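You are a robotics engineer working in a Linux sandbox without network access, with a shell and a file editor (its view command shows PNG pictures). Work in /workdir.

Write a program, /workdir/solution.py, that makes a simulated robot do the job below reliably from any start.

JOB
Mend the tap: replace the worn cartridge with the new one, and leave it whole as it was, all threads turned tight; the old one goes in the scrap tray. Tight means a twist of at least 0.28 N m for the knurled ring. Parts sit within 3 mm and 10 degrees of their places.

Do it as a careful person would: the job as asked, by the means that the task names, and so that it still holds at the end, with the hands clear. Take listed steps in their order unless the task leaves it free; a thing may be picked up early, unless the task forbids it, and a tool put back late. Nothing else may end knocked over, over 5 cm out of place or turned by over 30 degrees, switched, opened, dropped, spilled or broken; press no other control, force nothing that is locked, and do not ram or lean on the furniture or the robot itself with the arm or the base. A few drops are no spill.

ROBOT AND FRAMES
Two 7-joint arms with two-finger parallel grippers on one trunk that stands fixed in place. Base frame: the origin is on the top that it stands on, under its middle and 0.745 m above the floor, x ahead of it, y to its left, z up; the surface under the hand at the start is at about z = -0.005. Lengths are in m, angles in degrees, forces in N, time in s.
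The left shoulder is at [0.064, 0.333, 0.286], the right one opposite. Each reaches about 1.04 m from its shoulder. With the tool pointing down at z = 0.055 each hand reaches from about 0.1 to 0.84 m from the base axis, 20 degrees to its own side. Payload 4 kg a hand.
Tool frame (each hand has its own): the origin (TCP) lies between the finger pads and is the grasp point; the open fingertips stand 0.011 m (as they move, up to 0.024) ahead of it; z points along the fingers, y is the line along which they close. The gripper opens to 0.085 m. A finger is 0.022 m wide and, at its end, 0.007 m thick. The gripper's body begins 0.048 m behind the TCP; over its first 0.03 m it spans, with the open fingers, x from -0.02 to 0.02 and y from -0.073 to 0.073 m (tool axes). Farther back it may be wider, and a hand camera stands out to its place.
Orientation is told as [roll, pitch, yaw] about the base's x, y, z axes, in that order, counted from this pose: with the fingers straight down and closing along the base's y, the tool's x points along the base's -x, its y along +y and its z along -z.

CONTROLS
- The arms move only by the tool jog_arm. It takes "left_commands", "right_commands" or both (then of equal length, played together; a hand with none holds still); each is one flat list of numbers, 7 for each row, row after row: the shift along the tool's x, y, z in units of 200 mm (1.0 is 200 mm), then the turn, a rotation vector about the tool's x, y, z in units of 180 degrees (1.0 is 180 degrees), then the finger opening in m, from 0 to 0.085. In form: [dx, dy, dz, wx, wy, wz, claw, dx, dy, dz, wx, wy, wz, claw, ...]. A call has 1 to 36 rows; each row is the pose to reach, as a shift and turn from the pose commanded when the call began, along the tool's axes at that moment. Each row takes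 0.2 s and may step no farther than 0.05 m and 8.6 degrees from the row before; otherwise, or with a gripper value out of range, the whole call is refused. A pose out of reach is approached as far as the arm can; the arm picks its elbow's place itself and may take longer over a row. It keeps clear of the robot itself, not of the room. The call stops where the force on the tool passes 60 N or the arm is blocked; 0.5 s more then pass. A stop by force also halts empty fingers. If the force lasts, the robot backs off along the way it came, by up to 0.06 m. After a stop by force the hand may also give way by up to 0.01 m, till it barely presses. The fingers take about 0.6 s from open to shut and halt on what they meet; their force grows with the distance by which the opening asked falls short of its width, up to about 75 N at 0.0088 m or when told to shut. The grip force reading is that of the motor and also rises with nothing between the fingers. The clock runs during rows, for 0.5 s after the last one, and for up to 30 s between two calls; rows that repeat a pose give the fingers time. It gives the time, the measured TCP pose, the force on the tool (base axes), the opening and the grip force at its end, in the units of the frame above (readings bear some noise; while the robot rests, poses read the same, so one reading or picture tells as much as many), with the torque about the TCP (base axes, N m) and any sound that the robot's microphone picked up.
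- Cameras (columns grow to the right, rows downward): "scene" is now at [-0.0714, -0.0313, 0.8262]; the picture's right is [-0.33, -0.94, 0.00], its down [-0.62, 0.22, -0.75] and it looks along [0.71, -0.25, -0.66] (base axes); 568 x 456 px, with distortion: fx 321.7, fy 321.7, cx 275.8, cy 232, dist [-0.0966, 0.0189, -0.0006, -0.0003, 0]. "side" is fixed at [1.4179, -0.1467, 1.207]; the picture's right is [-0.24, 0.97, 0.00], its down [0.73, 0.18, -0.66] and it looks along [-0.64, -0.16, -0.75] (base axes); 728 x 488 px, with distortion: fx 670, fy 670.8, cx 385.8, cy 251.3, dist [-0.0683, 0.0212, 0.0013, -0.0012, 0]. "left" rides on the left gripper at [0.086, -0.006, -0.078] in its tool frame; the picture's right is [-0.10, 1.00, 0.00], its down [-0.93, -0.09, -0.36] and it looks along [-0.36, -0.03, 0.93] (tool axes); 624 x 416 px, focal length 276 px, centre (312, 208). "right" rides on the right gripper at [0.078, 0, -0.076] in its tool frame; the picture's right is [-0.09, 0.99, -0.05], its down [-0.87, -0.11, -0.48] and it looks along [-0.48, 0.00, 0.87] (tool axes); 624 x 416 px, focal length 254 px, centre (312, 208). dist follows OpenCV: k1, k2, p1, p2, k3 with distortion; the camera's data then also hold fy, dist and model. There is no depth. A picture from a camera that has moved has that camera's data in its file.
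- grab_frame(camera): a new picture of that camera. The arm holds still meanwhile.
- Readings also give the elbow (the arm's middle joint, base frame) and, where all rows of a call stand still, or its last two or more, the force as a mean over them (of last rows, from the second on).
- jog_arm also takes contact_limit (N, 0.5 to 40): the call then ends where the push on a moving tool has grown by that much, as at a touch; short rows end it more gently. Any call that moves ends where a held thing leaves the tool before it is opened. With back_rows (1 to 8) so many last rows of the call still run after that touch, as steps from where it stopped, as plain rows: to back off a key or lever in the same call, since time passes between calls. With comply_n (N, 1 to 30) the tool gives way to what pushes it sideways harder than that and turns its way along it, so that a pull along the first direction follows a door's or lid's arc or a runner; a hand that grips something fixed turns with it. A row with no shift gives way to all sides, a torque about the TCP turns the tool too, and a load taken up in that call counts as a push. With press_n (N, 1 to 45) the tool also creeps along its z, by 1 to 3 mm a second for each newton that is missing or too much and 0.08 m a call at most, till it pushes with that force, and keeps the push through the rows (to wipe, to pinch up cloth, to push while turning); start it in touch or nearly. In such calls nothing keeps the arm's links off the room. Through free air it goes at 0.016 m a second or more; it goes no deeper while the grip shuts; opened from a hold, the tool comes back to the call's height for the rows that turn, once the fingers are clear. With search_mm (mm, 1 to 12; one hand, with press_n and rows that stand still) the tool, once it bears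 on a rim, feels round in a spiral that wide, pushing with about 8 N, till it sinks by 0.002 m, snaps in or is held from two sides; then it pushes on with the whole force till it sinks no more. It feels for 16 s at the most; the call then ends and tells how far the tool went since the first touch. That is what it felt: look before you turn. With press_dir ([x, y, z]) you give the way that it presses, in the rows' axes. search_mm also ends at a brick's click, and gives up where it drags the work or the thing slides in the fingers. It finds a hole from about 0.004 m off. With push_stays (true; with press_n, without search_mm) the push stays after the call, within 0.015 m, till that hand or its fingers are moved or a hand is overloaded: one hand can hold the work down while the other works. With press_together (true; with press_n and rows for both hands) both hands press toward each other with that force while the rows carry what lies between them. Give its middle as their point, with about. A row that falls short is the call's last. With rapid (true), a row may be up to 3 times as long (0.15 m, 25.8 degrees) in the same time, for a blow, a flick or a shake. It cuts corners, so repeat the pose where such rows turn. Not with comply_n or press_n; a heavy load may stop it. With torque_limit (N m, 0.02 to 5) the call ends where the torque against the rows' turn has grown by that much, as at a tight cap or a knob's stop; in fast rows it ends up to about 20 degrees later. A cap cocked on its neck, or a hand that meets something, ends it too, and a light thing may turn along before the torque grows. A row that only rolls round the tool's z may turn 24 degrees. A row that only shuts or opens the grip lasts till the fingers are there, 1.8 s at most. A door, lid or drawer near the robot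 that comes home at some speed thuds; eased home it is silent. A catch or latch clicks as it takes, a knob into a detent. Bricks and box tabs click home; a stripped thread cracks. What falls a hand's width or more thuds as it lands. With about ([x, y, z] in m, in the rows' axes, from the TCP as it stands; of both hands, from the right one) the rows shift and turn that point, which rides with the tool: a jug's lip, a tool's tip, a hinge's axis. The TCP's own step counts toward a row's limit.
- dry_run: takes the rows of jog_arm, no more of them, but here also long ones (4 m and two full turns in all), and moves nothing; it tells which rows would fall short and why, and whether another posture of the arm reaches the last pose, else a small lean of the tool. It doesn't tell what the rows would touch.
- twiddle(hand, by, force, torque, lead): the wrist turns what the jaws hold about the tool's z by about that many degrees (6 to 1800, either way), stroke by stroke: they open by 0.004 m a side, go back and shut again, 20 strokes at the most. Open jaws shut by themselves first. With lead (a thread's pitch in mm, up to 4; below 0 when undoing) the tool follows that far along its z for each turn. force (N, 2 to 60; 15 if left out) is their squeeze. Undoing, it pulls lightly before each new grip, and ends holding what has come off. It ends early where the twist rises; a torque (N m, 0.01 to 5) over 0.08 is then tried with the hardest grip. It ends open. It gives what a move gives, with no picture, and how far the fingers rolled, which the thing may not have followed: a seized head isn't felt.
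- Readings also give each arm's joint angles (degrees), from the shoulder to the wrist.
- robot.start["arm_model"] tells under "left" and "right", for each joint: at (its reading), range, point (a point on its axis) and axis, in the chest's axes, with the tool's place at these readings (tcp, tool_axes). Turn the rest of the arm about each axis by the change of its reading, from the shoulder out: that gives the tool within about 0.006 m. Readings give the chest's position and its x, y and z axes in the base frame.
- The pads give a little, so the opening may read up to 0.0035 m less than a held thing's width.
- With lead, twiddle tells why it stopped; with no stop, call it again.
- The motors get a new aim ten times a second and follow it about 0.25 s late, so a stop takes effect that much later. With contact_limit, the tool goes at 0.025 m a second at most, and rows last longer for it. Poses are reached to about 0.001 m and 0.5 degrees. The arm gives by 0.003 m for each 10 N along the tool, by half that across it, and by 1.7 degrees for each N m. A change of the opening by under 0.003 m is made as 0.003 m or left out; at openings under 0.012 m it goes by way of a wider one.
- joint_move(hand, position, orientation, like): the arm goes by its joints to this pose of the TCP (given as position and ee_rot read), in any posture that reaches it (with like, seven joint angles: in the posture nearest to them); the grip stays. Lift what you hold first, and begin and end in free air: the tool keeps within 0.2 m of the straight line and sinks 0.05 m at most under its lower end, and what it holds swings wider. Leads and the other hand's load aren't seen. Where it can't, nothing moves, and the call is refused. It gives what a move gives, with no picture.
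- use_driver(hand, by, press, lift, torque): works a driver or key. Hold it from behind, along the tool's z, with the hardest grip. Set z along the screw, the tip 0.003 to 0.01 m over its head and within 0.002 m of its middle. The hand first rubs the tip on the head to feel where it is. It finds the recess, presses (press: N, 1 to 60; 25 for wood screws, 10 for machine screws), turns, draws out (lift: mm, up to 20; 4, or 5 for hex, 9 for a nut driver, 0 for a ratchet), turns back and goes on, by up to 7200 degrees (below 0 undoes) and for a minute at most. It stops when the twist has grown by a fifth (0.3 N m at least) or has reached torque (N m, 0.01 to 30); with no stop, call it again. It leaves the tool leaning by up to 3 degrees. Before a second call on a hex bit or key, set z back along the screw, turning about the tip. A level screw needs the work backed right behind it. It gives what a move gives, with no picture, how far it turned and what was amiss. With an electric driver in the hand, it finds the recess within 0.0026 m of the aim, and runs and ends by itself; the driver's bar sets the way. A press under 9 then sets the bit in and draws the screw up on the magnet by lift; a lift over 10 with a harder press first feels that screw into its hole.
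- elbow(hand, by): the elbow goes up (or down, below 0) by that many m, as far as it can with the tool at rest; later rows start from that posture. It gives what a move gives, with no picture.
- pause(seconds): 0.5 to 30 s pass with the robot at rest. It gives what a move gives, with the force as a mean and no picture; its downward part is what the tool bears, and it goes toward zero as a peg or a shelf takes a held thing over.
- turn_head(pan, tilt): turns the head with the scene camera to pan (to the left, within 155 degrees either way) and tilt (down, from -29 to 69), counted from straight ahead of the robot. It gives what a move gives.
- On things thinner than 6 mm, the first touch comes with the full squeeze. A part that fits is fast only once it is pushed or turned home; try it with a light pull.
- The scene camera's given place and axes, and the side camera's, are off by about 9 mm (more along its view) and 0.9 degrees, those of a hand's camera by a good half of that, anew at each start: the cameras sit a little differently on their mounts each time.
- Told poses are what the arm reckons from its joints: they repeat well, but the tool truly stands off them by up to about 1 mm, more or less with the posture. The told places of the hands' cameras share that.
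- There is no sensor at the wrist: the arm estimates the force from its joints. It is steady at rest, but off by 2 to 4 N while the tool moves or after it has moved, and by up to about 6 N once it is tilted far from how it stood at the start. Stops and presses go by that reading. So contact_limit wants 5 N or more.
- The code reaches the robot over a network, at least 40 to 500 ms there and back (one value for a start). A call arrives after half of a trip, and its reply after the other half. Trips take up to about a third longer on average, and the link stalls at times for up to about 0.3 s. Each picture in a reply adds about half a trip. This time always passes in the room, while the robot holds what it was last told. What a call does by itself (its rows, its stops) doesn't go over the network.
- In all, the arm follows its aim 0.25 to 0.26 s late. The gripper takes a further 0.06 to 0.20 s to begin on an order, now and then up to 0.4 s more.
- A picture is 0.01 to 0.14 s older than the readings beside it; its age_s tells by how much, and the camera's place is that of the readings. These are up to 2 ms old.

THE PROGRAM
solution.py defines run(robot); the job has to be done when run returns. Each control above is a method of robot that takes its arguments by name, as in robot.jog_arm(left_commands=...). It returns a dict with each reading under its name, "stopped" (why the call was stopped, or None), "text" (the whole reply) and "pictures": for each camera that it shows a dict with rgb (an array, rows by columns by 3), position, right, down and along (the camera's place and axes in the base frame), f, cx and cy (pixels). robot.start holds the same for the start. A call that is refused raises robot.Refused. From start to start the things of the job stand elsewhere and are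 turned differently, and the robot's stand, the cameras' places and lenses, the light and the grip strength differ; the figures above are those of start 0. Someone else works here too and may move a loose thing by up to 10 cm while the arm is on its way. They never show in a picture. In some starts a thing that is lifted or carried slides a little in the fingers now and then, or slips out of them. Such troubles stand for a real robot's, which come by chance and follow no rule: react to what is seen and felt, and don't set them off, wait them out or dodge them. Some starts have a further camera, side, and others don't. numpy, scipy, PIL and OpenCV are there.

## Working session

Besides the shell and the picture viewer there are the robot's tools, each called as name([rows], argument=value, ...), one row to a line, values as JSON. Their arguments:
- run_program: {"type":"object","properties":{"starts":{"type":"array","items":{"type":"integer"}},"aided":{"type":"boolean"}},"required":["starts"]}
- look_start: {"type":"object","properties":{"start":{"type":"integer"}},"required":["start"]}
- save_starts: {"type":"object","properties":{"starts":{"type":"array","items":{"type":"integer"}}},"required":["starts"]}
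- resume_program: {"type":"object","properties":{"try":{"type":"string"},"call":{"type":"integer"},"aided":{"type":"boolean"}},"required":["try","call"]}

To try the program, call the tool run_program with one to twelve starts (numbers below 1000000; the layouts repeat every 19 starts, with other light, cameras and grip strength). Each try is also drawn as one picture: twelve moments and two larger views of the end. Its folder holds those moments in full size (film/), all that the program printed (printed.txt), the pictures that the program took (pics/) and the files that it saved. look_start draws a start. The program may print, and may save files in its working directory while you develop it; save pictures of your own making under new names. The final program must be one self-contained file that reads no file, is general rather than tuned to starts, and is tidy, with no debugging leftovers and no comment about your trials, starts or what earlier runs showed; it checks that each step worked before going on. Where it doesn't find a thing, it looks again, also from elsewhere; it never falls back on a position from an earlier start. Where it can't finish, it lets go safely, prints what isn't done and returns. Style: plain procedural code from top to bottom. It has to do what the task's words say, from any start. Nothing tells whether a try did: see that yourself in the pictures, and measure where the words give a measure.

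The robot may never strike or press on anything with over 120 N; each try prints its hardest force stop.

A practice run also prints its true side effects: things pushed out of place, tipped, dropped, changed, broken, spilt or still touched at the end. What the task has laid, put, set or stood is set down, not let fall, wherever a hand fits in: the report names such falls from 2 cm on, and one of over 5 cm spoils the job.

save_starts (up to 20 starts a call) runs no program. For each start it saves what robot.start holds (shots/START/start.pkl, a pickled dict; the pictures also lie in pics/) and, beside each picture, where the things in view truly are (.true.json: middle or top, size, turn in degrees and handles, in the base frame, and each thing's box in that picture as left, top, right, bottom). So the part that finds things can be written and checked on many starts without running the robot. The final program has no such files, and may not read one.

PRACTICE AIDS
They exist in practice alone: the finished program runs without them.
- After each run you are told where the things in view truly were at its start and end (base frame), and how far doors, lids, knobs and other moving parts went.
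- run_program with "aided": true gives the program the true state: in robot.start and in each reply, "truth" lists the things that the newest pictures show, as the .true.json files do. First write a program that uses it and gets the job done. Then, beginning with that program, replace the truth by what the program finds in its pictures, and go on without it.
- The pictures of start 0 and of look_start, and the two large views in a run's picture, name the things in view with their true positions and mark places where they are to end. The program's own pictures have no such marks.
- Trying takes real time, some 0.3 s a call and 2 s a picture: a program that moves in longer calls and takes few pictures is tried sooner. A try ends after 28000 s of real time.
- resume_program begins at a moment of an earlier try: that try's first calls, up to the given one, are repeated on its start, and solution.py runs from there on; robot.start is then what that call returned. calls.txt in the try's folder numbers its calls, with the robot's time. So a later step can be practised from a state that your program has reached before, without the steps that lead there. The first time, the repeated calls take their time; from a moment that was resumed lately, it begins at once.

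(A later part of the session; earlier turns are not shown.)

```bash
cd /workdir && sed -n 1,470p src/job.py
```

```text
# ---------------------------------------------------------------- looking about

def rise(job):
    """Go straight up till the hand and its load are clear of the tap."""
    z = job.tap.floor + CLEAR_OF_TAP
    if job.arm.aim[0][2] < z - 0.01:
        move(job.arm, at(job.arm.aim[0], z), step=0.02)


def travel(job, place, yaw=None, lean=None):
    """Rise, then cross to a place above the things."""
    rise(job)
    if apart(place, job.arm.aim[0]) > 0.1:
        raise_elbow(job.arm)
    move(job.arm, place, yaw, lean, rest=1)
    raise_elbow(job.arm)


def hover(job, place, yaw=None, lean=None):
    travel(job, at(place, job.tap.floor + CLEAR_OF_TAP), yaw, lean)


def look(job):
    """A picture from the working hand, with the hand itself masked out."""
    arm = job.arm
    view = make_view(arm.robot.grab_frame(camera=arm.hand)["pictures"][arm.hand], job.fix)
    place, frame = pose(arm)
    view.clear = clear_of(view, [place + hull @ frame.T for hull in hand_hulls(width(arm))], 10)
    return view


def look_down_on(job, place, height=0.3, angle=0):
    """A picture with the hand's camera straight above a place and the wrist near this angle, as reach allows."""
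    arm = job.arm
    reach = np.clip(apart(place, shoulder(arm)), 0.28, 0.9)
    eye = at(shoulder(arm)[:2] + reach * heading(outward(arm, place)), job.tap.floor + height)
    eye[:2] += heading(job.tap.yaw) * max((job.tap.place - eye[:2]) @ heading(job.tap.yaw) - 0.07, 0)
    squint = np.degrees(np.arccos(job.gaze[2]))
    for tried in sorted(range(-130, 131, 10), key=lambda other: abs(other - angle)):
        yaw = wrist_yaw(arm, eye, tried)
        lean = lean_to_reach(arm, eye, yaw, job.eye, lean_toward(yaw + 180, max(0, squint - 20)))
        if (tool_axes(yaw, lean) @ job.gaze)[2] < -np.cos(np.radians(26)):
            break
    tcp = eye - tool_axes(yaw, lean) @ job.eye
    travel(job, at(tcp, max(tcp[2], job.tap.floor + CLEAR_OF_TAP)), yaw, lean)
    return look(job)


def without(job, view, hulls=()):
    """A picture with the tap's body and these other things masked out, and with its cues read."""
    return read_cues(altered(view, clear=clear_of(view, [*tap_hulls(job.tap)[:2], *hulls], 2)), job.mat)


def standing(job, name, thing):
    """The middle and the axes of a part that stands on the mat."""
    return at(thing.place, level(job.tap, PARTS[name].height / 2)), turn([0, 0, thing.yaw or 0])


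def spot(job, view, name, near, reach):
    """Where a picture shows the tray or a part standing on the mat, or None."""
    tap, view = job.tap, without(job, view)
    if name == "tray":
        return find_tray(view, near, reach, tap.floor)
    if name in ("lever", "dome"):
        hub, yaw, score = find_lever(view, near, reach, tap.floor, tap.scale)
        if name == "lever":
            return SimpleNamespace(place=hub, yaw=yaw) if score > 0.22 else None
        if score > 0.22:
            view.cues["edge"] *= clear_of(view, [placed(circle(22, 22), hub, tap.floor, 0, tap.scale)], 1)[..., None]
    place, score = find_round(view, name, near, reach, tap.floor, tap.scale)
    yaw = find_rib(view, place, tap.floor, tap.scale) if name == "new cartridge" else 0
    thing = SimpleNamespace(place=place, yaw=yaw)
    return thing if score > 0.42 and has_colour([view], name, *standing(job, name, thing), tap.scale) else None


def locate(job, name):
    """Find a standing thing from straight above: first where it was last known to be, then all over the mat."""
    places = list(on_tap(job.tap, box((0, 150), (-210, 210, 0), [0]))[:, :2])
    if known := job.loose.pop(name, None):
        places = [known.place] * 2 + sorted(places, key=lambda place: apart(place, known.place))
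    for tried, place in enumerate(places):
        for angle in ((0, 40, -40), (-50, 20, 60))[tried % 2]:
            view = look_down_on(job, place, angle=angle)
            thing = spot(job, view, name, place, 0.15)
            if thing is None:
                break
            if apart(thing.place, place) < 0.02 and thing.yaw is not None:
                job.loose[name] = thing
                return thing
            place = thing.place
    raise Trouble(f"the {name} is not to be found")


def still_there(job, name, thing, slack):
    """Look from just above a part, and tell whether it stands upright within slack of where it is thought to."""
    middle, axes = standing(job, name, thing)
    middles = grid(middle, 0.02, 0.001, middle[2]).reshape(-1, 3)
    view = softened(without(job, look(job)), 1.3)
    scores = pose_scores([view], name, middles, np.tile(axes, (len(middles), 1, 1)), job.tap)
    return scores.max() > 0.035 and apart(middles[scores.argmax()], middle) < slack


def work_yaw(job, way=0):
    """The yaw over the tap that has the camera look from this side of the spout, as far as the wrist allows."""
    angle = wrist_angle(job.arm, job.tap.place, job.tap.yaw + 180) + way
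    return wrist_yaw(job.arm, job.tap.place, np.clip(angle, -135, 135))


def search_tap(job):
    """Look for the slab from high above where it is thought to be, and around there."""
    for u, v in ((70, 0), (70, 120), (70, -120), (190, 0)):
        view = look_down_on(job, on_tap(job.tap, [u, v, 0]), 0.42)
        score, place, yaw = search_slab(view, job.tap.place, 0.16, job.tap.floor, job.tap.yaw + np.arange(-60, 61, 3))
        if score > 0.35:
            job.tap.place, job.tap.yaw = place, yaw
            return view
    raise Trouble("the tap is not to be found")


def follow_tap(job):
    """Hover over the column and see where the tap stands now; it is loose and shifts as it is worked on."""
    for _ in range(4):
        hover(job, job.tap.place, work_yaw(job), UPRIGHT)
        seen = track_slab(look(job), job.tap)
        if seen is None:
            job.tap = track_slab(search_tap(job), job.tap, (16, 5)) or job.tap
            continue
        job.tap.place, job.tap.yaw = seen.place + job.felt_offset, seen.yaw
        if apart(job.tap.place, position(job.arm)) < 0.005:
            return
    raise Trouble("the tap is not seen well enough")


def glance(robot, arms):
    """The tap as the head's camera shows it, with that picture."""
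    picture = robot.start["pictures"]["scene"]
    for pan in (0, -40, 40, None):
        view = make_view(picture)
        score, place, yaw = search_slab(view, [0.5, 0], 0.65, 0.0, np.arange(-90, 90, 10))
        if score > 0.4:
            way = bearing(place)
            return SimpleNamespace(place=place, yaw=way + wrap(yaw - way, 180), floor=0.0, scale=1.0), view
        if pan is None:
            raise Trouble("the tap is not to be found")
        for arm in arms:
            swing(arm, 90 * arm.side)
        robot.turn_head(pan=pan, tilt=45)
        picture = robot.grab_frame(camera="scene")["pictures"]["scene"]


def choose_hand(job, robot):
    """Give the work to the arm that reaches it best, and put the other one aside."""
    arms = [make_arm(robot, hand) for hand in ("left", "right")]
    mounts = {arm.hand: pose(arm) for arm in arms}
    job.tap, view = glance(robot, arms)
    job.mat = around_slab(job.tap)
    for name in ("tray", "new cartridge"):
        if thing := spot(job, view, name, job.tap.place, 0.36):
            job.loose[name] = thing

    def strain(arm):
        reach = apart(shoulder(arm), job.tap.place)
        others = [apart(shoulder(arm), thing.place) for thing in job.loose.values()]
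        return reach + 10 * max(abs(reach - 0.45) - 0.15, 0) + sum(max(abs(d - 0.48) - 0.2, 0) for d in others)

    job.arm, job.helper = sorted(arms, key=strain)
    camera, (place, frame) = robot.start["pictures"][job.arm.hand], mounts[job.arm.hand]
    job.eye, job.gaze = (camera["position"] - place) @ frame, camera["along"] @ frame
    swing(job.helper, 90 * job.helper.side)
    swing(job.arm, outward(job.arm, job.tap.place))


def sound(job, place, z, margin, opening=SHUT):
    """Touch a top that is within margin of the height z with the fingertips, and tell its height."""
    arm, tip = job.arm, tip_length(opening)
    grip(arm, opening)
    move(arm, at(place, z + tip + margin), lean=UPRIGHT, rest=1)
    if not touch_down(arm, z + tip - margin):
        raise Trouble("the fingertips met nothing where a top should be")
    ease(arm)
    return position(arm)[2] - tip


def survey(job):
    """Measure the tap, and the hand's camera by it; map the mat and find what stands on it."""
    arm = job.arm
    views = [search_tap(job)]
    views += [look_down_on(job, on_tap(job.tap, [110, v, 0]), 0.36) for v in (150, -150)]
    for angle, height in ((-110, 0.27), (110, CLEAR_OF_TAP), (0, CLEAR_OF_TAP)):
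        yaw = wrist_yaw(arm, job.tap.place, angle)
        travel(job, on_tap(job.tap, [37, 0, 0]) + at(0.025 * heading(yaw), height), yaw)
        views.append(look(job))
    job.tap, job.fix, agreement = calibrate(views, job.tap, job.fix)
    if agreement < 40 or abs(job.tap.scale - 1) > 0.2:
        raise Trouble("the pictures of the tap don't agree")
    hub = PARTS["lever"].seat + PARTS["lever"].height
    hover(job, job.tap.place, work_yaw(job), UPRIGHT)
    touches = [(hub, sound(job, job.tap.place, level(job.tap, hub), 0.025))]
    job.tap, job.fix, _ = calibrate(views, job.tap, job.fix, touches)
    job.mat, job.room = find_mat([read_cues(view, around_slab(job.tap)) for view in views], job.tap)
    for name, view in product(("tray", "new cartridge"), views[2:0:-1]):
        if thing := spot(job, view, name, view.place, 0.22):
            job.loose[name] = thing
    locate(job, "tray")
    bare = free_place(job, "ring")
    hover(job, bare)
    touches.append((0, sound(job, bare, job.tap.floor, 0.012)))
    job.tap, job.fix, _ = calibrate(views, job.tap, job.fix, touches)
    job.first_views = [without(job, view, tap_hulls(job.tap)[2:]) for view in views[:3]]


# ---------------------------------------------------------------- making room

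def outline(job, name, thing):
    """Convex groups of points on a loose thing."""
    if name != "tray":
        return [body_points(job.tap, name, *standing(job, name, thing))]
    u, v = (np.linspace(-side / 2, side / 2, 17) * 1000 for side in thing.sides)
    walls = [wall for end in (0, -1) for wall in (box(u, [v[end]], (0, 21)), box([u[end]], v, (0, 21)))]
    return [placed(wall, thing.place, job.tap.floor, thing.yaw, 1.0) for wall in walls]


def obstacles(job, but=None, above=0.003):
    """Points all over the tap, the loose things but one and what may stand behind the mat, from this height up."""
    slab = box(np.linspace(SLAB_BACK, SLAB_FRONT, 21), np.linspace(-SLAB_SIDE, SLAB_SIDE, 26), [SLAB_TOP])
    column = np.vstack([circle(29, 36, 24), circle(24, 135, 24), circle(6, 152)])
    tops = [on_tap(job.tap, points) for points in (slab, column, box([-185], range(-320, 321, 16), [160]))]
    tops += [points for item in job.loose.items() if item[0] != but for points in outline(job, *item)]
    spout = on_tap(job.tap, box(range(30, 150, 8), (-13, 0, 13), (70, 91, 112)))
    points = np.vstack([spout] + [np.vstack(tops) + depth * DOWN for depth in np.arange(0, 0.16, 0.008)])
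    return points[points[:, 2] > job.tap.floor + above]


def free_place(job, name):
    """A bare place on the mat, in easy reach and with room for the hand, where a part can wait."""
    places = job.mat[job.room > 0.025][::3] if len(job.mat) else []
    if not len(places):
        raise Trouble("there is no room on the mat")
    rims = places[:, None, :2] + placed(corners(name), [0, 0], 0, job.tap.yaw, job.tap.scale)[:, :2]
    others = np.vstack([obstacles(job)] + [at(thing.place, job.tap.floor) for thing in job.loose.values()])
    off_mat, nearest = cKDTree(job.mat[:, :2]).query(rims)
    edge = (job.room[nearest] - off_mat).min(1)
    gap = cKDTree(np.unique(others[:, :2], axis=0)).query(rims)[0].min(1)
    tall = cKDTree(others[others[:, 2] > job.tap.floor + 0.06, :2]).query(places[:, :2])[0]
    reach = apart(places, shoulder(job.arm))
    wants = [3 * (0.015 - edge), 0.3 * (0.04 - edge), 3 * (0.03 - gap), 0.055 - gap, 2 * (0.13 - tall),
             10 * (abs(reach - 0.48) - 0.19), abs(reach - 0.48) - 0.12]
    return places[(np.maximum(wants, 0).sum(0) + 0.1 * apart(places, job.tap.place)).argmin(), :2]


def grip_yaws(job, name, thing):
    """The yaws at which an upright hand can squeeze a part on the mat; two, square to each other, centre it."""
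    arm, part = job.arm, PARTS[name]
    things, tcp, angles = obstacles(job, name), grip_place(job, part, thing.place, 0), np.arange(-155, 156, 5)
    if not in_reach(arm, tcp + [0, 0, 0.03], FINGERS_DOWN):
        return []
    room = [min(clearance(things, open_for(job, part), tcp, tool_axes(wrist_yaw(arm, tcp, angle))), 0.02)
            for angle in angles]
    choices = [(-np.inf, [])]
    for offset in np.arange(0, 360, part.period):
        last = wrist_angle(arm, tcp, thing.yaw + offset)
        at_tap = wrist_angle(arm, job.tap.place, job.tap.yaw + offset) if part.period >= 90 else 0
        for first in (last,) if name == "lever" else (last, last - 90, last + 90):
            wrist = max(abs(first), abs(last), abs(at_tap))
            least = np.interp(np.linspace(first, last, 10), angles, room).min()
            if wrist < 155 and least > 0.001:
                merit = least - 0.00005 * wrist + (0.02 if first != last and least > 0.005 else 0)
                choices.append((merit, [last] if first == last else [first, last]))
    return [wrist_yaw(arm, tcp, angle) for angle in max(choices)[1]]


def access(job, things, grasp, middle, axes):
    """How well the hand gets at a part in this pose: the room on its way there, less for a wrist near its stops."""
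    place, frame = hand_pose(grasp, middle, axes)
    way = [place - back * frame[:, 2] - up * DOWN for back, up in ((0, 0), (0.03, 0), (0.06, 0), (0.06, 0.05))]
    near = things[apart(things, place) < 0.3]
    room = min([0.01] + [clearance(near, grasp.width + PLAY, passed, frame) for passed in way if len(near)])
    wound = abs(wrist_angle(job.arm, place, yaw_and_lean(frame)[0])) + slant(frame)
    return room - 0.00002 * wound - 0.003 * max(wound - 155, wrist_bend(job.arm, way[2], frame) - 112, 0)


# ---------------------------------------------------------------- handling parts

def open_for(job, part):
    return max(part.width * job.tap.scale / 1000 + PLAY, 0.028)


def grip_place(job, part, place, foot):
    """Where the TCP is when it holds a part from above whose foot is at this height over the mat."""
    return at(place, level(job.tap, foot + part.grip) + tip_length(part.width * job.tap.scale / 1000))


def hand_pose(grasp, middle, axes):
    """A grasp tells the hand's pose in the part's own frame, counted from the part's middle."""
    return middle + axes @ grasp.place, axes @ grasp.frame


def come_over(job, part, tcp, yaw):
    """Stand with the fingertips just above a part that is to be held at tcp."""
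    move(job.arm, tcp + [0, 0, (part.height - part.grip + 14) / 1000], yaw, UPRIGHT, step=0.025, rest=1)


def squeeze(job, part, tcp, yaw):
    """Sink round a part with care and shut the fingers; tells whether the part is between them."""
    if touch_down(job.arm, tcp[2]):
        raise Trouble("the fingers came down on something")
    move_exactly(job.arm, tcp, yaw)
    widths = np.array([part.width] + [across for _, across in part.waists]) * job.tap.scale / 1000
    return abs(grip(job.arm, SHUT) - widths).min() < 0.004


def hold(job, name, yaw):
    """Note that the fingers hold a part from above, turned by this yaw against it."""
    place = grip_place(job, PARTS[name], [0, 0], -PARTS[name].height / 2) - [0, 0, job.tap.floor]
    job.arm.held = SimpleNamespace(name=name, width=width(job.arm), place=place, frame=tool_axes(yaw))


def resting_pose(job, foot):
    """The best pose of the hand for its load to rest at this place, on whichever face is nearest to being down."""
    arm, tap, grasp = job.arm, job.tap, job.arm.held
    things, choices = obstacles(job, above=foot[2] - tap.floor + 0.003), []
    held_yaw, held_lean = yaw_and_lean(grasp.frame)
    held_lean = held_lean * np.clip(wrap(slant(grasp.frame), 90), -25, 25) / max(slant(grasp.frame), 1)
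    for turned in range(-180, 180, 6):
        yaw, wanted = tap.yaw + turned + held_yaw, turn([0, 0, tap.yaw + turned]) @ held_lean
        lean = lean_to_reach(arm, foot + [0, 0, 0.045], yaw, -grasp.place @ grasp.frame, wanted)
        axes = tool_axes(yaw, lean) @ grasp.frame.T
        middle = foot + DOWN * body_points(tap, grasp.name, np.zeros(3), axes)[:, 2].min()
        amiss = 0.001 * np.linalg.norm(lean - wanted) + 0.0005 * abs(turned) * (grasp.name == "lever")
        choices.append((access(job, things, grasp, middle, axes) - amiss, hand_pose(grasp, middle, axes)))
    return max(choices, key=MERIT)[1]


def set_down(job, foot):
    """Lower the held part till it rests at this place, and tell how much higher than expected that was."""
    tcp, frame = resting_pose(job, foot)
    yaw, lean = yaw_and_lean(frame)
    hover(job, tcp, yaw)
    move(job.arm, tcp + [0, 0, 0.022], yaw, lean, step=0.025, rest=1)
    if not touch_down(job.arm, foot[2]):
        raise Trouble(f"the {job.arm.held.name} found nothing to rest on")
    ease(job.arm)
    return position(job.arm)[2] - tcp[2]


def park(job):
    """Stand the held part on the mat; the lever lies as it did on the tap."""
    arm, grasp, room = job.arm, job.arm.held, job.room
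    place = free_place(job, grasp.name)
    job.room = room * (apart(job.mat, place) > 0.03)        # if this fails, the next try goes elsewhere
    set_down(job, at(place, job.tap.floor))
    job.room = room
    thing = SimpleNamespace(place=place, yaw=bearing((arm.aim[1] @ grasp.frame.T)[:, 0]))
    let_go(arm)
    if not still_there(job, grasp.name, thing, 0.012):
        raise Trouble(f"the {grasp.name} does not stand where it was put")
    job.loose[grasp.name] = thing


def fetch(job, name):
    """Pick a part off the mat, upright and centred between the fingers. One that stands awkwardly is moved first."""
    arm, part = job.arm, PARTS[name]
    for _ in range(4):
        rise(job)
        arm.opening = WIDE
        thing = locate(job, name)
        tcp, yaws = grip_place(job, part, thing.place, 0), grip_yaws(job, name, thing)
        del job.loose[name]
        if not yaws:
            stand_up(job, name, *standing(job, name, thing))
            continue
        hover(job, tcp, yaws[0])
        arm.opening = min(part.size / 1000 + 0.03, WIDE)
        come_over(job, part, tcp, yaws[0])
        if still_there(job, name, thing, 0.005):
            break
        job.loose[name] = thing
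    else:
        del job.loose[name]
        raise Trouble(f"the {name} does not stand where it was seen")
    for yaw in yaws:
        grip(arm, open_for(job, part))
        if not squeeze(job, part, tcp, yaw):
            raise Trouble(f"the fingers missed the {name}")
    hold(job, name, yaws[-1] - thing.yaw)
    shift(arm, 0.02, 0.005)


# ---------------------------------------------------------------- parts that have fallen

def examine(job, name, place, views, known):
    """Look at a place from all round, and tell how surely the part lies there, with its middle and its axes."""
    way, views = outward(job.arm, place), list(views)
    for offset in (0.13 * heading(way + 90), 0.1 * heading(way), 0.13 * heading(way - 90), 0):
        with suppress(Trouble):
            views.append(without(job, look_down_on(job, place + offset), known))
    score, middle, axes = find_pose(views, name, place, job.tap)
    if name != "new cartridge":     # the others were on the tap at first: what showed here then is something else
        before = [softened(view, 0.5) for view in job.first_views]
        score -= max(pose_scores(before, name, middle[None], axes[None], job.tap)[0] + 0.05, 0)
    return score * has_colour(views, name, middle, axes, job.tap.scale), middle, axes


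def find_fallen(job, name):
    """Look all over and around the mat for a part that lies anyhow, and tell its middle and its axes."""
    rise(job)
    job.arm.opening = WIDE
    for other in sorted(set(job.loose) - {"worn cartridge"}):       # it may have knocked them aside
        with suppress(Trouble):
            locate(job, other)
    follow_tap(job)
    known = slab_lines(job.tap) + [points for item in job.loose.items() for points in outline(job, *item)]
    views = [without(job, look_down_on(job, place, 0.36, (0, 0, -70, 70)[job.attempt % 4]), known)
             for place in on_tap(job.tap, box([110], (-180, 0, 180), [0]))]
    fits = []
    for rank, place in enumerate(likely_places(views, job.first_views, job.tap, job.mat)):
        score, middle, axes = examine(job, name, place, views, known)
        fits.append((score * 0.9 ** rank, middle, axes))
        if fits[-1][0] > (0.13 if job.attempt < 2 else 0.18):
            break
    score, middle, axes = max(fits, key=MERIT)
    if score < 0.085:
        raise Trouble(f"the {name} is not to be found")
    return middle, axes


def grasps(tap, name, pitches, depths):
    """Ways to hold a part: coming at these angles from its top, with the fingertips so many mm past its waist."""
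    waists = [(across, [0, 0, z], turn([0, 0, a])) for z, across in PARTS[name].waists for a in range(0, 360, 15)]
    if name == "lever":
        waists += [(20, handle_points([62], [0], [0])[0], turn([0, 0, a])) for a in (0, 180)]
    body = body_points(tap, name, np.zeros(3), np.eye(3))
    for (across, waist, axes), pitch, depth in product(waists, pitches, depths):
        opening, frame = across * tap.scale / 1000, axes @ turn([0, pitch, 0]) @ FINGERS_DOWN
        place = (waist - middle_of(name)) * tap.scale / 1000 + frame[:, 2] * (depth / 1000 - tip_length(opening))
        if all(clearance(body, opening + more, place, frame) > 0 for more in (0.002, PLAY)):
            yield SimpleNamespace(name=name, width=opening, place=place, frame=frame, depth=depth)


def best_grasps(job, name, middle, axes):
    """The best ways to take a part in this pose, with their merits: roomy, deep, steep, and best from its top."""
    ground = body_points(job.tap, name, middle, axes)[:, 2].min()
    things, choices = obstacles(job, above=ground - job.tap.floor + 0.003), []
    for grasp in grasps(job.tap, name, range(0, 360, 15), (9, 5, 1.5)):
        place, frame = hand_pose(grasp, middle, axes)
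        if slant(frame) < 50 and all(in_reach(job.arm, place - back * frame[:, 2], frame) for back in (0, 0.06)):
            low = max(ground + 0.0012 - place[2] - (hand_points(grasp.width) @ frame[2]).min(), 0)
            merit = 0.0003 * grasp.depth - 0.0001 * slant(frame) + 0.005 * (slant(grasp.frame) < 35) - 3 * low
            choices.append((merit + access(job, things, grasp, middle, axes), grasp))
    kinds = {(grasp.width, grasp.depth, round(slant(grasp.frame))): (merit, grasp)
             for merit, grasp in sorted(choices, key=MERIT) if merit > -0.015}
    if not kinds:
        raise Trouble(f"the hand can't get at the {name}")
    return sorted(kinds.values(), key=MERIT, reverse=True)[:16]


def take(arm, grasp, place):
    """Go gently along the fingers to a place, and shut them on a part."""
    way = arm.aim[1][:, 2]
    blocked = creep(arm, way, place) and way @ (place - position(arm)) > 0.004
    slide(arm, way * (way @ (position(arm) - arm.aim[0])), 0.005)
    if blocked or abs(grip(arm, SHUT) - grasp.width) > 0.004:
        grip(arm, grasp.width + PLAY)
        slide(arm, -0.06 * way, 0.015)
        raise Trouble(f"the fingers missed the {grasp.name}")
    arm.held = altered(grasp, width=width(arm))
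```

```bash
cd /workdir && sed -n 470,920p src/job.py
```

```text
def pick_up(job, grasp, middle, axes):
    arm = job.arm
    place, frame = hand_pose(grasp, middle, axes)
    back, (yaw, lean) = place - 0.06 * frame[:, 2], yaw_and_lean(frame)
    hover(job, back, yaw)
    arm.opening = grasp.width + PLAY
    move_exactly(arm, back, yaw, lean)
    take(arm, grasp, place)
    slide(arm, back - place, 0.006)


def meeting_axes(giver, first, second):
    """How a part is turned as it changes hands: the two lean alike toward each other, across the chest."""
    ways = [first.frame[:, 2], second.frame[:, 2]]
    half = np.degrees(np.arccos(np.clip(ways[0] @ ways[1], -1, 1))) / 2
    wanted = [turn([-side * half, 0, 0]) @ DOWN for side in (giver.side, -giver.side)]
    cameras = first.frame[:, 0] + 1.1 * second.frame[:, 0]
    return Rotation.align_vectors(wanted + [[1, 0, 0]], ways + [cameras], [1, 1, 0.005])[0].as_matrix()


def hands_gap(giver, first, second):
    """The least room between two hands that come to and leave these grasps; below 0 if the wrists can't do it."""
    if first.frame[:, 2] @ second.frame[:, 2] > 0.3:
        return -1
    ahead = meeting_axes(giver, first, second)[0]
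    gap = 0.01 if min(ahead @ first.frame[:, 0], ahead @ second.frame[:, 0]) > -0.4 else -1
    for still, moving in ((first, second), (second, first)):
        points = still.place + hand_points(still.width) @ still.frame.T
        for more, back in ((0, 0), (PLAY, 0), (PLAY, 0.025)):
            if gap > 0:
                place = moving.place - back * moving.frame[:, 2]
                gap = min(gap, clearance(points, moving.width + more, place, moving.frame))
    return gap


def plan_relay(job, first):
    """Grasps by which the other hand and then this one take a part over so that it ends held from its top.

    They are told after the room that they leave the hands. There are none where none are needed or none will do.
    """
    if slant(first.frame) < 35:
        return (0.01,)
    seconds = [(hands_gap(job.arm, first, second), second)
               for second in grasps(job.tap, first.name, range(90, 271, 15), [6])]
    seconds = sorted(seconds, key=MERIT, reverse=True)[:40]
    plans = [(min(gap, hands_gap(job.helper, second, third)), second, third)
             for (gap, second), third in product(seconds, grasps(job.tap, first.name, [0], [5])) if gap > 0]
    return max([(-0.02,)] + [plan for plan in plans if plan[0] > 0.001], key=MERIT)


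def hand_over(giver, taker, grasp):
    """Pass a part from hand to hand, high in front of the chest."""
    axes = meeting_axes(giver, giver.held, grasp)
    stages = (giver, giver.held, 0.1), (taker, grasp, 0.1), (giver, giver.held, 0), (taker, grasp, 0.06)
    for arm, wish, back in stages:
        place, frame = hand_pose(wish, MEETING, axes)
        taker.opening = grasp.width + PLAY
        move_exactly(arm, place - back * frame[:, 2], *yaw_and_lean(frame))
    take(taker, grasp, place)
    let_go(giver, 0.1)
    slide(taker, -0.1 * frame[:, 2], 0.015)


def turn_over(job, second, third):
    """Pass the held part to the other hand and back. If it is left in that hand, that sets it down."""
    arm, helper = job.arm, job.helper
    rise(job)
    swing(arm, 0)
    try:
        swing(helper, 0)
        hand_over(arm, helper, second)
        hand_over(helper, arm, third)
    finally:
        for each in (arm, helper):
            with suppress(Trouble):
                move(each, high_place(each, 0), 180, UPRIGHT)
        if helper.held:
            with suppress(Trouble):
                swing(arm, 90 * arm.side)
                swing(helper, outward(helper, job.tap.place))
                park(altered(job, arm=helper))
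        swing(helper, 90 * helper.side)
        swing(arm, outward(arm, job.tap.place))


def stand_up(job, name, middle, axes):
    """Take a part that lies anyhow, turn it over if need be, and stand it in a good place."""
    plans = [(merit, grasp, *plan_relay(job, grasp)) for merit, grasp in best_grasps(job, name, middle, axes)]
    _, grasp, _, *relay = max(plans, key=lambda plan: plan[0] + min(plan[2], 0.006))
    pick_up(job, grasp, middle, axes)
    if relay:
        turn_over(job, *relay)
    park(job)


# ---------------------------------------------------------------- taking the tap apart

def helper_side(job):
    """1 if the other arm is on the tap's left, -1 if on its right."""
    return np.sign(heading(job.tap.yaw + 90) @ (shoulder(job.helper) - shoulder(job.arm))[:2])


def hold_tap_down(job):
    """Press the other hand's fingertips on the slab beside the column, leaning away from the working hand."""
    helper, tap, side = job.helper, job.tap, helper_side(job)
    tips, tip = on_tap(tap, [0, 52 * side, SLAB_TOP]), [0, 0, tip_length(SHUT)]
    place, frame = pose(job.arm)
    things, worker = obstacles(job, above=0.06), place + hand_points(width(job.arm)) @ frame.T
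    choices = []
    for degrees, yaw in product((20, 26, 32), wrist_yaw(helper, tips, np.arange(-135, 136, 15))):
        lean = lean_to_reach(helper, tips, yaw, tip, lean_toward(tap.yaw - 90 * side, degrees))
        axes = tool_axes(yaw, lean)
        tcp = tips - axes @ tip
        room = min(2 * clearance(things, SHUT, tcp, axes), clearance(worker, SHUT, tcp, axes), 0.05)
        choices.append((room - 0.0002 * degrees, tcp, yaw, lean))
    _, tcp, yaw, lean = max(choices, key=MERIT)
    aside = at(heading(tap.yaw + 90 * side), 0)
    helper.opening = SHUT
    swing(helper, outward(helper, tips) + 45 * helper.side)
    job.way_back = [helper.aim[0]]
    for place in (at(tcp + 0.09 * aside, 0.38), tcp + 0.09 * aside + [0, 0, 0.08]):
        move(helper, place, yaw, lean_to_reach(helper, place, yaw, lean=lean))
        ask(helper, "elbow", hand=helper.hand, by=0.3)
        helper.aim = pose(helper)
        job.way_back.append(place)
    move(helper, tcp + [0, 0, 0.012], yaw, lean, step=0.015, rest=1)
    job.way_back.append(helper.aim[0])
    free = push(helper)
    if not touch_down(helper, tcp[2] - 0.01):
        raise Trouble("the other hand did not meet the slab")
    press(helper, free + 38)


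def release_tap(job):
    """Take the other hand back the way it came."""
    helper = job.helper
    if job.way_back:
        ease(helper)
        while job.way_back:
            place, (yaw, lean) = job.way_back.pop(), yaw_and_lean(helper.aim[1])
            move(helper, place, yaw, lean_to_reach(helper, place, yaw, lean=lean if job.way_back else UPRIGHT))
        swing(helper, 90 * helper.side)


def draw_out(job, name):
    """Draw the held part off the tap. If it sits so tight that the loose tap would come along, hold that down."""
    clear = job.arm.aim[0][2] + PARTS[name].travel * job.tap.scale / 1000
    if not pull(job.arm, clear, 11):
        hold_tap_down(job)
        came = pull(job.arm, clear, 40)
        release_tap(job)
        if not came:
            raise Trouble(f"the {name} is stuck")


def feel_column(job, tcp):
    """Squeeze the ring from two sides to learn the column's place better than by eye."""
    arm, part, yaw = job.arm, PARTS["ring"], wrist_yaw(job.arm, tcp, 45)
    felt = tcp.copy()
    come_over(job, part, tcp, yaw)
    for yaw in (yaw, yaw - 90):
        if not squeeze(job, part, felt, yaw):
            raise Trouble("the fingers missed the ring")
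        stand(arm, 2)
        closing = pose(arm)[1][:, 1]
        felt += closing * (closing @ (position(arm) - felt))
        grip(arm, open_for(job, part))
    follow_tap(job)
    if apart(felt, job.tap.place) < 0.005:
        job.felt_offset, job.tap.place = felt[:2] - job.tap.place, felt[:2]


def turn_back(job, tcp, angle):
    """Open the fingers round the ring and bring the wrist back to this angle for the next stroke."""
    arm = job.arm
    ease(arm)
    grip(arm, open_for(job, PARTS["ring"]))
    back = -arm.side * arm.reply[arm.hand + "_joint angles"][6] - angle
    back += wrap(yaw_and_lean(arm.aim[1])[0] - wrist_yaw(arm, tcp, angle) - back)
    if abs(back) > 12:
        roll(arm, np.clip(back, -STROKE, STROKE))
    move(arm, tcp, wrist_yaw(arm, tcp, angle), UPRIGHT, rest=1)


def lifts_off(job):
    """Try the ring with a light pull, and draw it off the tap if it is free."""
    arm = job.arm
    before, free = position(arm)[2], push(arm)
    for lift in (0.0045, 0.002):
        shift(arm, lift, 0.0025)
        if push(arm) < min(free, 0) - 6:
            break
        if position(arm)[2] > before + 0.003:
            hold(job, "ring", 0)
            return pull(arm, before + PARTS["ring"].travel / 1000, 11)
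    ease(arm)
    return False


def unscrew(job, tcp):
    """Undo the ring, which the fingers are shut on, till it lifts. Pressing keeps the tap still as it breaks loose."""
    arm = job.arm
    press(arm, 22)
    roll(arm, -40, 5, PITCH)
    ease(arm)
    for stroke in range(16):
        if lifts_off(job):
            return
        if stroke:
            turn_back(job, tcp, -STROKE / 2)
            grip(arm, SHUT)
        roll(arm, -STROKE if stroke else 40 - STROKE, lead=PITCH)
    raise Trouble("the ring does not come off")


def take_off(job, name):
    """Take a part off the tap; tells whether it was still on it."""
    arm, part = job.arm, PARTS[name]
    follow_tap(job)
    arm.opening = open_for(job, part)
    if name == "ring" and not job.felt_offset.any():
        feel_column(job, grip_place(job, part, job.tap.place, part.seat))
    tcp = grip_place(job, part, job.tap.place, part.seat)
    yaw = work_yaw(job, -90 * helper_side(job))
    if name == "lever":
        yaw = wrist_yaw(arm, tcp, wrap(wrist_angle(arm, tcp, job.tap.yaw), 180))
    if name == "ring":
        yaw = wrist_yaw(arm, tcp, -STROKE / 2)
    move(arm, arm.aim[0], yaw, UPRIGHT)
    come_over(job, part, tcp, yaw)
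    if not squeeze(job, part, tcp, yaw):
        let_go(arm)
        return False
    if name != "ring":
        hold(job, name, yaw - job.tap.yaw)
        draw_out(job, name)
    elif not lifts_off(job):
        unscrew(job, tcp)
    return True


def put_aside(job, name):
    """Stand a part on the mat: off the tap or, if it isn't there, from wherever it lies."""
    if name in job.loose:
        return
    if take_off(job, name):
        park(job)
    else:
        stand_up(job, name, *find_fallen(job, name))


def over_tray(job, place):
    """Hover over a place and tell whether the tray is still there."""
    hover(job, place, wrist_yaw(job.arm, place))
    tray = spot(job, look(job), "tray", place, 0.15)
    return tray is not None and apart(tray.place, place) < 0.015


def scrap(job, name):
    """Take the worn cartridge out, or up from where it lies, and set it down in the tray."""
    place = locate(job, "tray").place
    if name in job.loose or not take_off(job, name):
        lying = standing(job, name, job.loose.pop(name)) if name in job.loose else find_fallen(job, name)
        pick_up(job, best_grasps(job, name, *lying)[0][1], *lying)
    for tried in range(3):
        if tried or not over_tray(job, place):
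            place = locate(job, "tray").place
        if set_down(job, at(place, level(job.tap, 4))) < 0.009:
            break
    let_go(job.arm)
    job.loose[name] = SimpleNamespace(place=place, yaw=0)
    if apart(locate(job, "tray").place, place) > 0.025:
        raise Trouble("the tray is not under the worn cartridge")


# ---------------------------------------------------------------- putting it together

def fit_on(job, name, yaw, slack, newtons):
    """Lower the held part onto the tap and press it in, till it is within slack of its seat."""
    arm, part = job.arm, PARTS[name]
    home = grip_place(job, part, job.tap.place, part.seat)
    move(arm, at(home, arm.aim[0][2]), yaw, UPRIGHT)
    move_exactly(arm, home + [0, 0, (part.travel + 4) / 1000], yaw)
    for twist in (5, -10, None):
        touch_down(arm, home[2] - 0.008)
        if position(arm)[2] > home[2] + slack:
            ease(arm)
            stand(arm, 5, press_n=12, search_mm=4)
            arm.aim = pose(arm)
            touch_down(arm, home[2] - 0.012)
        press(arm, newtons)
        if position(arm)[2] < home[2] + slack:
            return
        ease(arm)
        if twist is None:
            raise Trouble(f"the {name} does not go in")
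        shift(arm, 0.004, 0.002)
        roll(arm, twist)


def check_seat(job, name):
    """Feel the top of a part on the tap; if it stands proud, press it home."""
    part = PARTS[name]
    top = level(job.tap, part.seat + part.height - THREAD * (name == "ring"))
    opening = 0.029 * job.tap.scale if name in ("ring", "dome") else SHUT
    follow_tap(job)
    proud = sound(job, job.tap.place, top, 0.018, opening) - top
    if proud > 0.0012 and name != "ring":
        press(job.arm, 45)
        ease(job.arm)
        proud = position(job.arm)[2] - tip_length(opening) - top
    shift(job.arm, 0.03, 0.015)
    if abs(proud) > 0.0022:
        raise Trouble(f"the {name} sits {proud * 1000:.0f} mm off its height")


def tighten(job):
    """Turn the ring on in small steps from a fresh grip, and tell whether it came to hold against a firm twist."""
    arm = job.arm
    free = arm.reply[arm.hand + "_torque"][2]
    grip(arm, SHUT)
    press(arm, 22)
    for _ in range(10):
        roll(arm, 5, 2.5, PITCH)
        twists, lags = [], []
        for _ in range(2):
            stand(arm)
            twists.append(arm.reply[arm.hand + "_torque"][2] - free)
            lags.append(twist_between(pose(arm)[1], arm.aim[1])[2])
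        if np.mean(twists) > TIGHT and np.mean(lags) > 1.7 * TIGHT:
            return True
    return False


def screw_down(job):
    """Screw the ring, which lies on its thread between the fingers, down till it is tight."""
    arm, part = job.arm, PARTS["ring"]
    tcp = grip_place(job, part, position(arm), part.seat)
    for _ in range(16):
        stopped = roll(arm, STROKE, lead=PITCH, torque_limit=0.3)
        turn_back(job, tcp, STROKE / 2)
        if stopped:
            if tighten(job):
                return
            turn_back(job, tcp, STROKE / 2)
        grip(arm, SHUT)
        press(arm, 10)
    raise Trouble("the ring does not come tight")


def put_on(job, name):
    """Fetch a part from the mat, or afresh from the tap if it sat wrong there, and fit it."""
    arm = job.arm
    put_aside(job, name)
    fetch(job, name)
    follow_tap(job)
    if name == "ring":
        fit_on(job, name, wrist_yaw(arm, job.tap.place, STROKE / 2), 0.01, 10)
        screw_down(job)
    else:
        yaw = work_yaw(job) if name == "dome" else job.tap.yaw + yaw_and_lean(arm.held.frame)[0]
        fit_on(job, name, yaw, 0.008, 42)
    ease(arm)
    let_go(arm)
    check_seat(job, name)


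def finish(job):
    """See that the lever points along the spout, and take the hand away."""
    tap = job.tap
    job.arm.opening = WIDE
    for angle in (0, 50, -50):
        view = read_cues(look_down_on(job, on_tap(tap, [60, 0, 0]), 0.33, angle), job.mat)
        hub, yaw, score = find_lever(view, tap.place, 0.02, level(tap, PARTS["lever"].seat), tap.scale)
        if score > 0.22 and apart(hub, tap.place) < 0.004 and abs(wrap(yaw - tap.yaw)) < 8:
            return
    raise Trouble("the lever is not seen in its place")


# ---------------------------------------------------------------- the job

def get_clear(job):
    """After trouble: stand what the hand holds on the mat, let go of what is fast, and take both hands away."""
    arm = job.arm
    release_tap(job)
    ease(arm)
    tips = position(arm) + DOWN * tip_length(width(arm))
    on_stem = apart(tips, job.tap.place) < 0.02 and tips[2] < level(job.tap, 152) and width(arm) < 0.03
    if arm.held and on_stem and "cartridge" not in arm.held.name:
        arm.held = None
    if arm.held and pull(arm, min(arm.aim[0][2] + 0.045, job.tap.floor + CLEAR_OF_TAP), 11):
        park(job)
    elif arm.opening < WIDE:
        grip(arm, width(arm) + 0.012)
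    rise(job)


def give_up(job):
    """Set down what the hand still holds, right where it is."""
    if job.arm.held:
        with suppress(Trouble):
            touch_down(job.arm, job.tap.floor)
            ease(job.arm)
            let_go(job.arm, 0.08)


STEPS = [
    ("measure the tap", survey),
    ("take the lever off", put_aside, "lever"),
    ("take the dome off", put_aside, "dome"),
    ("unscrew the ring", put_aside, "ring"),
    ("put the worn cartridge in the tray", scrap, "worn cartridge"),
    ("put the new cartridge in", put_on, "new cartridge"),
    ("screw the ring tight", put_on, "ring"),
    ("put the dome on", put_on, "dome"),
    ("put the lever on", put_on, "lever"),
    ("check the whole tap", finish),
]


def try_step(job, title, step, *arguments):
    """Do a step, beginning it again after trouble, and tell whether it worked."""
    for job.attempt in range(6):
        try:
            if job.arm.held:
                get_clear(job)
            step(job, *arguments)
            return True
        except Trouble as trouble:
            print(f"Trying to {title}: {trouble}.")
        try:
            get_clear(job)
        except Trouble as trouble:
            print(f"Trying to get clear: {trouble}.")
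    return False


def run(robot):
    job = SimpleNamespace(fix=np.zeros(6), felt_offset=np.zeros(2), loose={}, way_back=[])
    try:
        choose_hand(job, robot)
    except Trouble as trouble:
        print(f"Nothing is done: {trouble}.")
        return
    for done, step in enumerate(STEPS):
        if not try_step(job, *step):
            give_up(job)
            print("Not done: " + "; ".join(title for title, *_ in STEPS[done:]) + ".")
            return
    print("The tap is mended, and the worn cartridge is in the tray.")
```

```bash
cd /workdir && cat src/debug.py && cat lg.sh && cat t20.py && ls runs/036_start108 | head -20 && cat runs/036_start108/printed.txt | head -20
```

```text
# ---- development only
import time, pickle, json, sys
_T0=time.time(); _D={'n':0,'pics':0}
class _Spy:
    def __init__(s,robot,limit=1600,secs=5400):
        s._r=robot; s.start=robot.start; s.Refused=robot.Refused; s._limit=limit; s._secs=secs; s._log=open('log.txt','w'); s.truth=robot.start.get('truth'); s.last=robot.start; s.heard=[]
    def __getattr__(s,name):
        f=getattr(s._r,name)
        def g(**kw):
            if _D['n']-_D.get('n0',0)>s._limit or time.time()-_T0>s._secs: raise SystemExit('budget')
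            r=f(**kw)
            if name!='dry_run': _D['n']+=1
            if r.get('heard'): s.heard.append(str(r['heard']))
            fr=sys._getframe(1); names=[]
            while fr and len(names)<6:
                if fr.f_code.co_name not in('ask','jog','stand','shift','try_step','_w','<module>','run','_run_code','_run_module_as_main','<listcomp>'): names.append(fr.f_code.co_name)
                fr=fr.f_back
            who='<'.join(names[:3])
            if name=='grab_frame':
                cam=kw['camera']; pic=dict(r['pictures'][cam]); pic['truth']=r.get('truth'); pic['read']={k:v for k,v in s.last.items() if k not in('pictures','text','truth')}; pic['cam']=cam; pic['who']=who; J=_D.get('job'); pic['state']=J and {k:getattr(J,k,None) for k in('tap','fix','loose','felt_offset')}
                pickle.dump(pic,open('p%03d.pkl'%_D['n'],'wb')); line='%d pic %s %s'%(_D['n'],cam,who)
            elif name=='dry_run': line='dry '+r['text'][:200]
            else:
                s.last=r
                h=kw.get('hand') or ('left' if 'left_commands' in kw else 'right')
                ex={k:v for k,v in r.items() if not k.startswith(('left_','right_','chest','head','stopped')) and 'joints allow' not in k and k not in('pictures','text','truth','clock','arm_model')}
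                line=' '.join(map(str,[_D['n'],who,'t',r['clock'],[round(1000*x,1) for x in r[h+'_position']],r[h+'_ee_rot'],'F',r[h+'_contact_force'],'T',r[h+'_torque'],'w',round(1000*r[h+'_gripper_width'],1),(r['stopped'] or '')[:60]+('(M)' if 'now the measured one' in r['text'] else ''),ex or ''])).replace(', ',' ')
                line+=' |q '+' '.join('%.0f'%x for x in r[h+'_joint angles'])
                if r.get('truth'): line+=' |'+' '.join('%s:%s/%.0f/%s'%(t['name'].split()[1 if t['name'].startswith('tap') else 0][:4],','.join('%.0f'%(1000*x) for x in t['centre']),t['yaw'],t['tilt']) for t in r['truth'] if 'centre' in t and 'leaf' not in t['name'] and 'board' not in t['name'])
            s._log.write(line+'\n'); s._log.flush()
            return r
        return g

def _log(*a):
    _D['spy']._log.write('## '+' '.join(map(str,a)).replace('\n',' ')+'\n'); _D['spy']._log.flush()
def _wrap(name,show):
    f=globals()[name]
    def _w(*a,**k):
        r=f(*a,**k); _log(name,show(a,r)); return r
    globals()[name]=_w
np.set_printoptions(precision=4,suppress=True,linewidth=200)
_wrap('spot',lambda a,r:(a[2],r)); _wrap('find_round',lambda a,r:(a[1],r)); _wrap('find_lever',lambda a,r:r); _wrap('calibrate',lambda a,r:r); _wrap('track_slab',lambda a,r:r); _wrap('search_slab',lambda a,r:r)
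_wrap('sound',lambda a,r:'off %.1f'%(1000*(r-a[2]))); _wrap('free_place',lambda a,r:(a[1],r)); _wrap('grip_yaws',lambda a,r:(a[1],r)); _wrap('feel_column',lambda a,r:a[0].felt_offset)
_wrap('still_there',lambda a,r:(a[1],r)); _wrap('likely_places',lambda a,r:np.round(r,3).tolist()); _wrap('examine',lambda a,r:(a[1],round(r[0],2),r[1],r[2][:,2],r[2][:,0]))
_wrap('pick_up',lambda a,r:'w%.3f d%s phi%.0f'%(a[1].width,a[1].depth,slant(a[1].frame)))
_try=try_step
def try_step(job,title,*a):
    _D['job']=job; _log('STAGE',title,_D['n'],' '.join(_D['spy'].heard)); _D['spy'].heard.clear()
    st={k:v for k,v in vars(job).items() if k not in('arm','helper')}; st['hand']=job.arm.hand; st['n']=_D['n']; st['opening']=job.arm.opening; st['model']={h.hand:h.model for h in(job.arm,job.helper)}
    pickle.dump(st,open('state%d.pkl'%[s[0] for s in STEPS].index(title),'wb'))
    return _try(job,title,*a)
_print=print
def print(*a): _print(*a,'[%d]'%_D['n']); _log('PRINT',*a)
_run=run
def run(robot):
    import traceback
    _D['spy']=robot=_Spy(robot)
    try:
        if '_RESUME' in globals():
            st=pickle.loads(_RESUME[1]); _D['n']=_D['n0']=st.pop('n'); robot.start=dict(robot.start,arm_model=st.pop('model')); job=SimpleNamespace(**st)
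            job.arm=make_arm(robot,st['hand']); job.helper=make_arm(robot,'left' if st['hand']=='right' else 'right'); job.arm.opening=st['opening']
            for step in STEPS[_RESUME[0]:_RESUME[2]]:
                if not try_step(job,*step): print('gave up'); break
        else: _run(robot)
    except (Exception,SystemExit): print('CRASH',traceback.format_exc()[-700:])
    _log('END',' '.join(robot.heard),'real %.0f'%(time.time()-_T0))
#!/bin/bash
# lg.sh run from to things
d=$(ls -d runs/$1* | head -1); python3 - "$d" "$2" "$3" "$4" <<'P'
import sys,re
d,a,b,th=sys.argv[1:5]; n=0
for l in open(d+'/log.txt'):
    l=l.rstrip()
    if l[0].isdigit(): n=int(l.split()[0])
    if not int(a)<=n<=int(b): continue
    p=l.split(' |'); o=p[0]
    o=re.sub(r'stopped in row (\d+) \(\w+ hand\): the ',r'STOP\1 ',o).replace('on the tool changed by as much as','')
    if 'q' in th.split(',') and len(p)>1: o+=' '+p[1]
    if len(p)>2: o+=' '+' '.join(x for x in p[2].split() if x.split(':')[0] in th.split(','))
    print(o)
P
from dev import *
exec(compile(open('src/job.py').read(),'src/job.py','exec'))
from multiprocessing import Pool
cv2.setNumThreads(1)
C=pickle.load(open('tmp/drops.pkl','rb')); PO=pickle.load(open('tmp/poses.pkl','rb'))
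def mkjob(run,k=1):
    st=pickle.load(open(run+'/state%d.pkl'%k,'rb')); job=SimpleNamespace(**st)
    A=[SimpleNamespace(hand=h,model=st['model'][h],side=1 if h=='left' else -1,reply={'chest position':[0,0,0.2857]},held=None) for h in('left','right')]
    job.arm,job.helper=A if st['hand']=='left' else A[::-1]; return job
def one(i):
    c=C[i]; n=c['name']; job=mkjob(c['run']); s=c['fine'][0]['state']; job.tap=tap=s['tap']; job.loose.pop(n,None)
    t=c['T']['mixer tap']; tap.yaw=t['yaw']-90; tap.place=np.array(t['centre'][:2])-0.0352*tap.scale*heading(tap.yaw)
    m,f=PO[i]; t0=time.time(); l=(m-at(tap.place,tap.floor))@turn([0,0,tap.yaw])*1000
    V=[without(job,hv(p,s['fix'])) for p in c['coarse']+c['fine']]; inside=(body_points(tap,n,m,f)+m)/2
    o='%2d %-5s t%3d %-17s r%.2f blue %.1f'%(i,n[:5],c['t']['tilt'],l.round().astype(int),apart(m,shoulder(job.arm)),max(sample(v.cues['blue'],project(v,inside)).mean() for v in V))
    try: _,g,_,*r=max([(merit, grasp, *plan_relay(job.tap, grasp)) for merit, grasp in best_grasps(job,n,m,f)],key=lambda plan: plan[0] + min(plan[2], 0.006))
    except Trouble as e: return o+' '+str(e)
    p,fr=hand_pose(g,m,f); ground=body_points(tap,n,m,f)[:,2].min()
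    o+=' | w%2.0f d%.0f lean%3.0f phi%4.0f acc%5.1f low%5.1f %.0fs'%(g.width*1000,g.depth,slant(fr),slant(g.frame),1000*access(job,obstacles(job,above=ground-tap.floor+0.003),g,m,f),1000*(p[2]+(hand_points(g.width)@fr[2]).min()-ground),time.time()-t0); t0=time.time()
    if slant(g.frame)>35:
        o+=' | '+(' '.join('w%.0f phi%.0f th%.0f gap%.0f;'%(b.width*1000,slant(b.frame),np.degrees(np.arccos(a.frame[:,2]@b.frame[:,2]*0.99999)),1000*hands_gap(a,b)) for a,b in((g,r[0]),r)) if r else 'NO RELAY')+' %.0fs'%(time.time()-t0)
    return o
if __name__=='__main__':
    I=[int(a) for a in sys.argv[1:]] or list(PO)
    print('\n'.join(Pool(2).map(one,I,1)))
calls.txt
film
film.png
log.txt
p008.pkl
p010.pkl
p012.pkl
p014.pkl
p017.pkl
p019.pkl
p029.pkl
p031.pkl
p040.pkl
p055.pkl
p058.pkl
p106.pkl
p109.pkl
p126.pkl
p192.pkl
p195.pkl
Trying to put the new cartridge in: the new cartridge is not to be found. [280]
Trying to put the new cartridge in: the new cartridge is not to be found. [392]
Trying to put the new cartridge in: the new cartridge is not to be found. [479]
Trying to put the new cartridge in: the new cartridge is not to be found. [568]
Trying to put the new cartridge in: the new cartridge is not to be found. [657]
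Trying to put the new cartridge in: the new cartridge is not to be found. [746]
Not done: put the new cartridge in; screw the ring tight; put the dome on; put the lever on; check the whole tap. [747]
```

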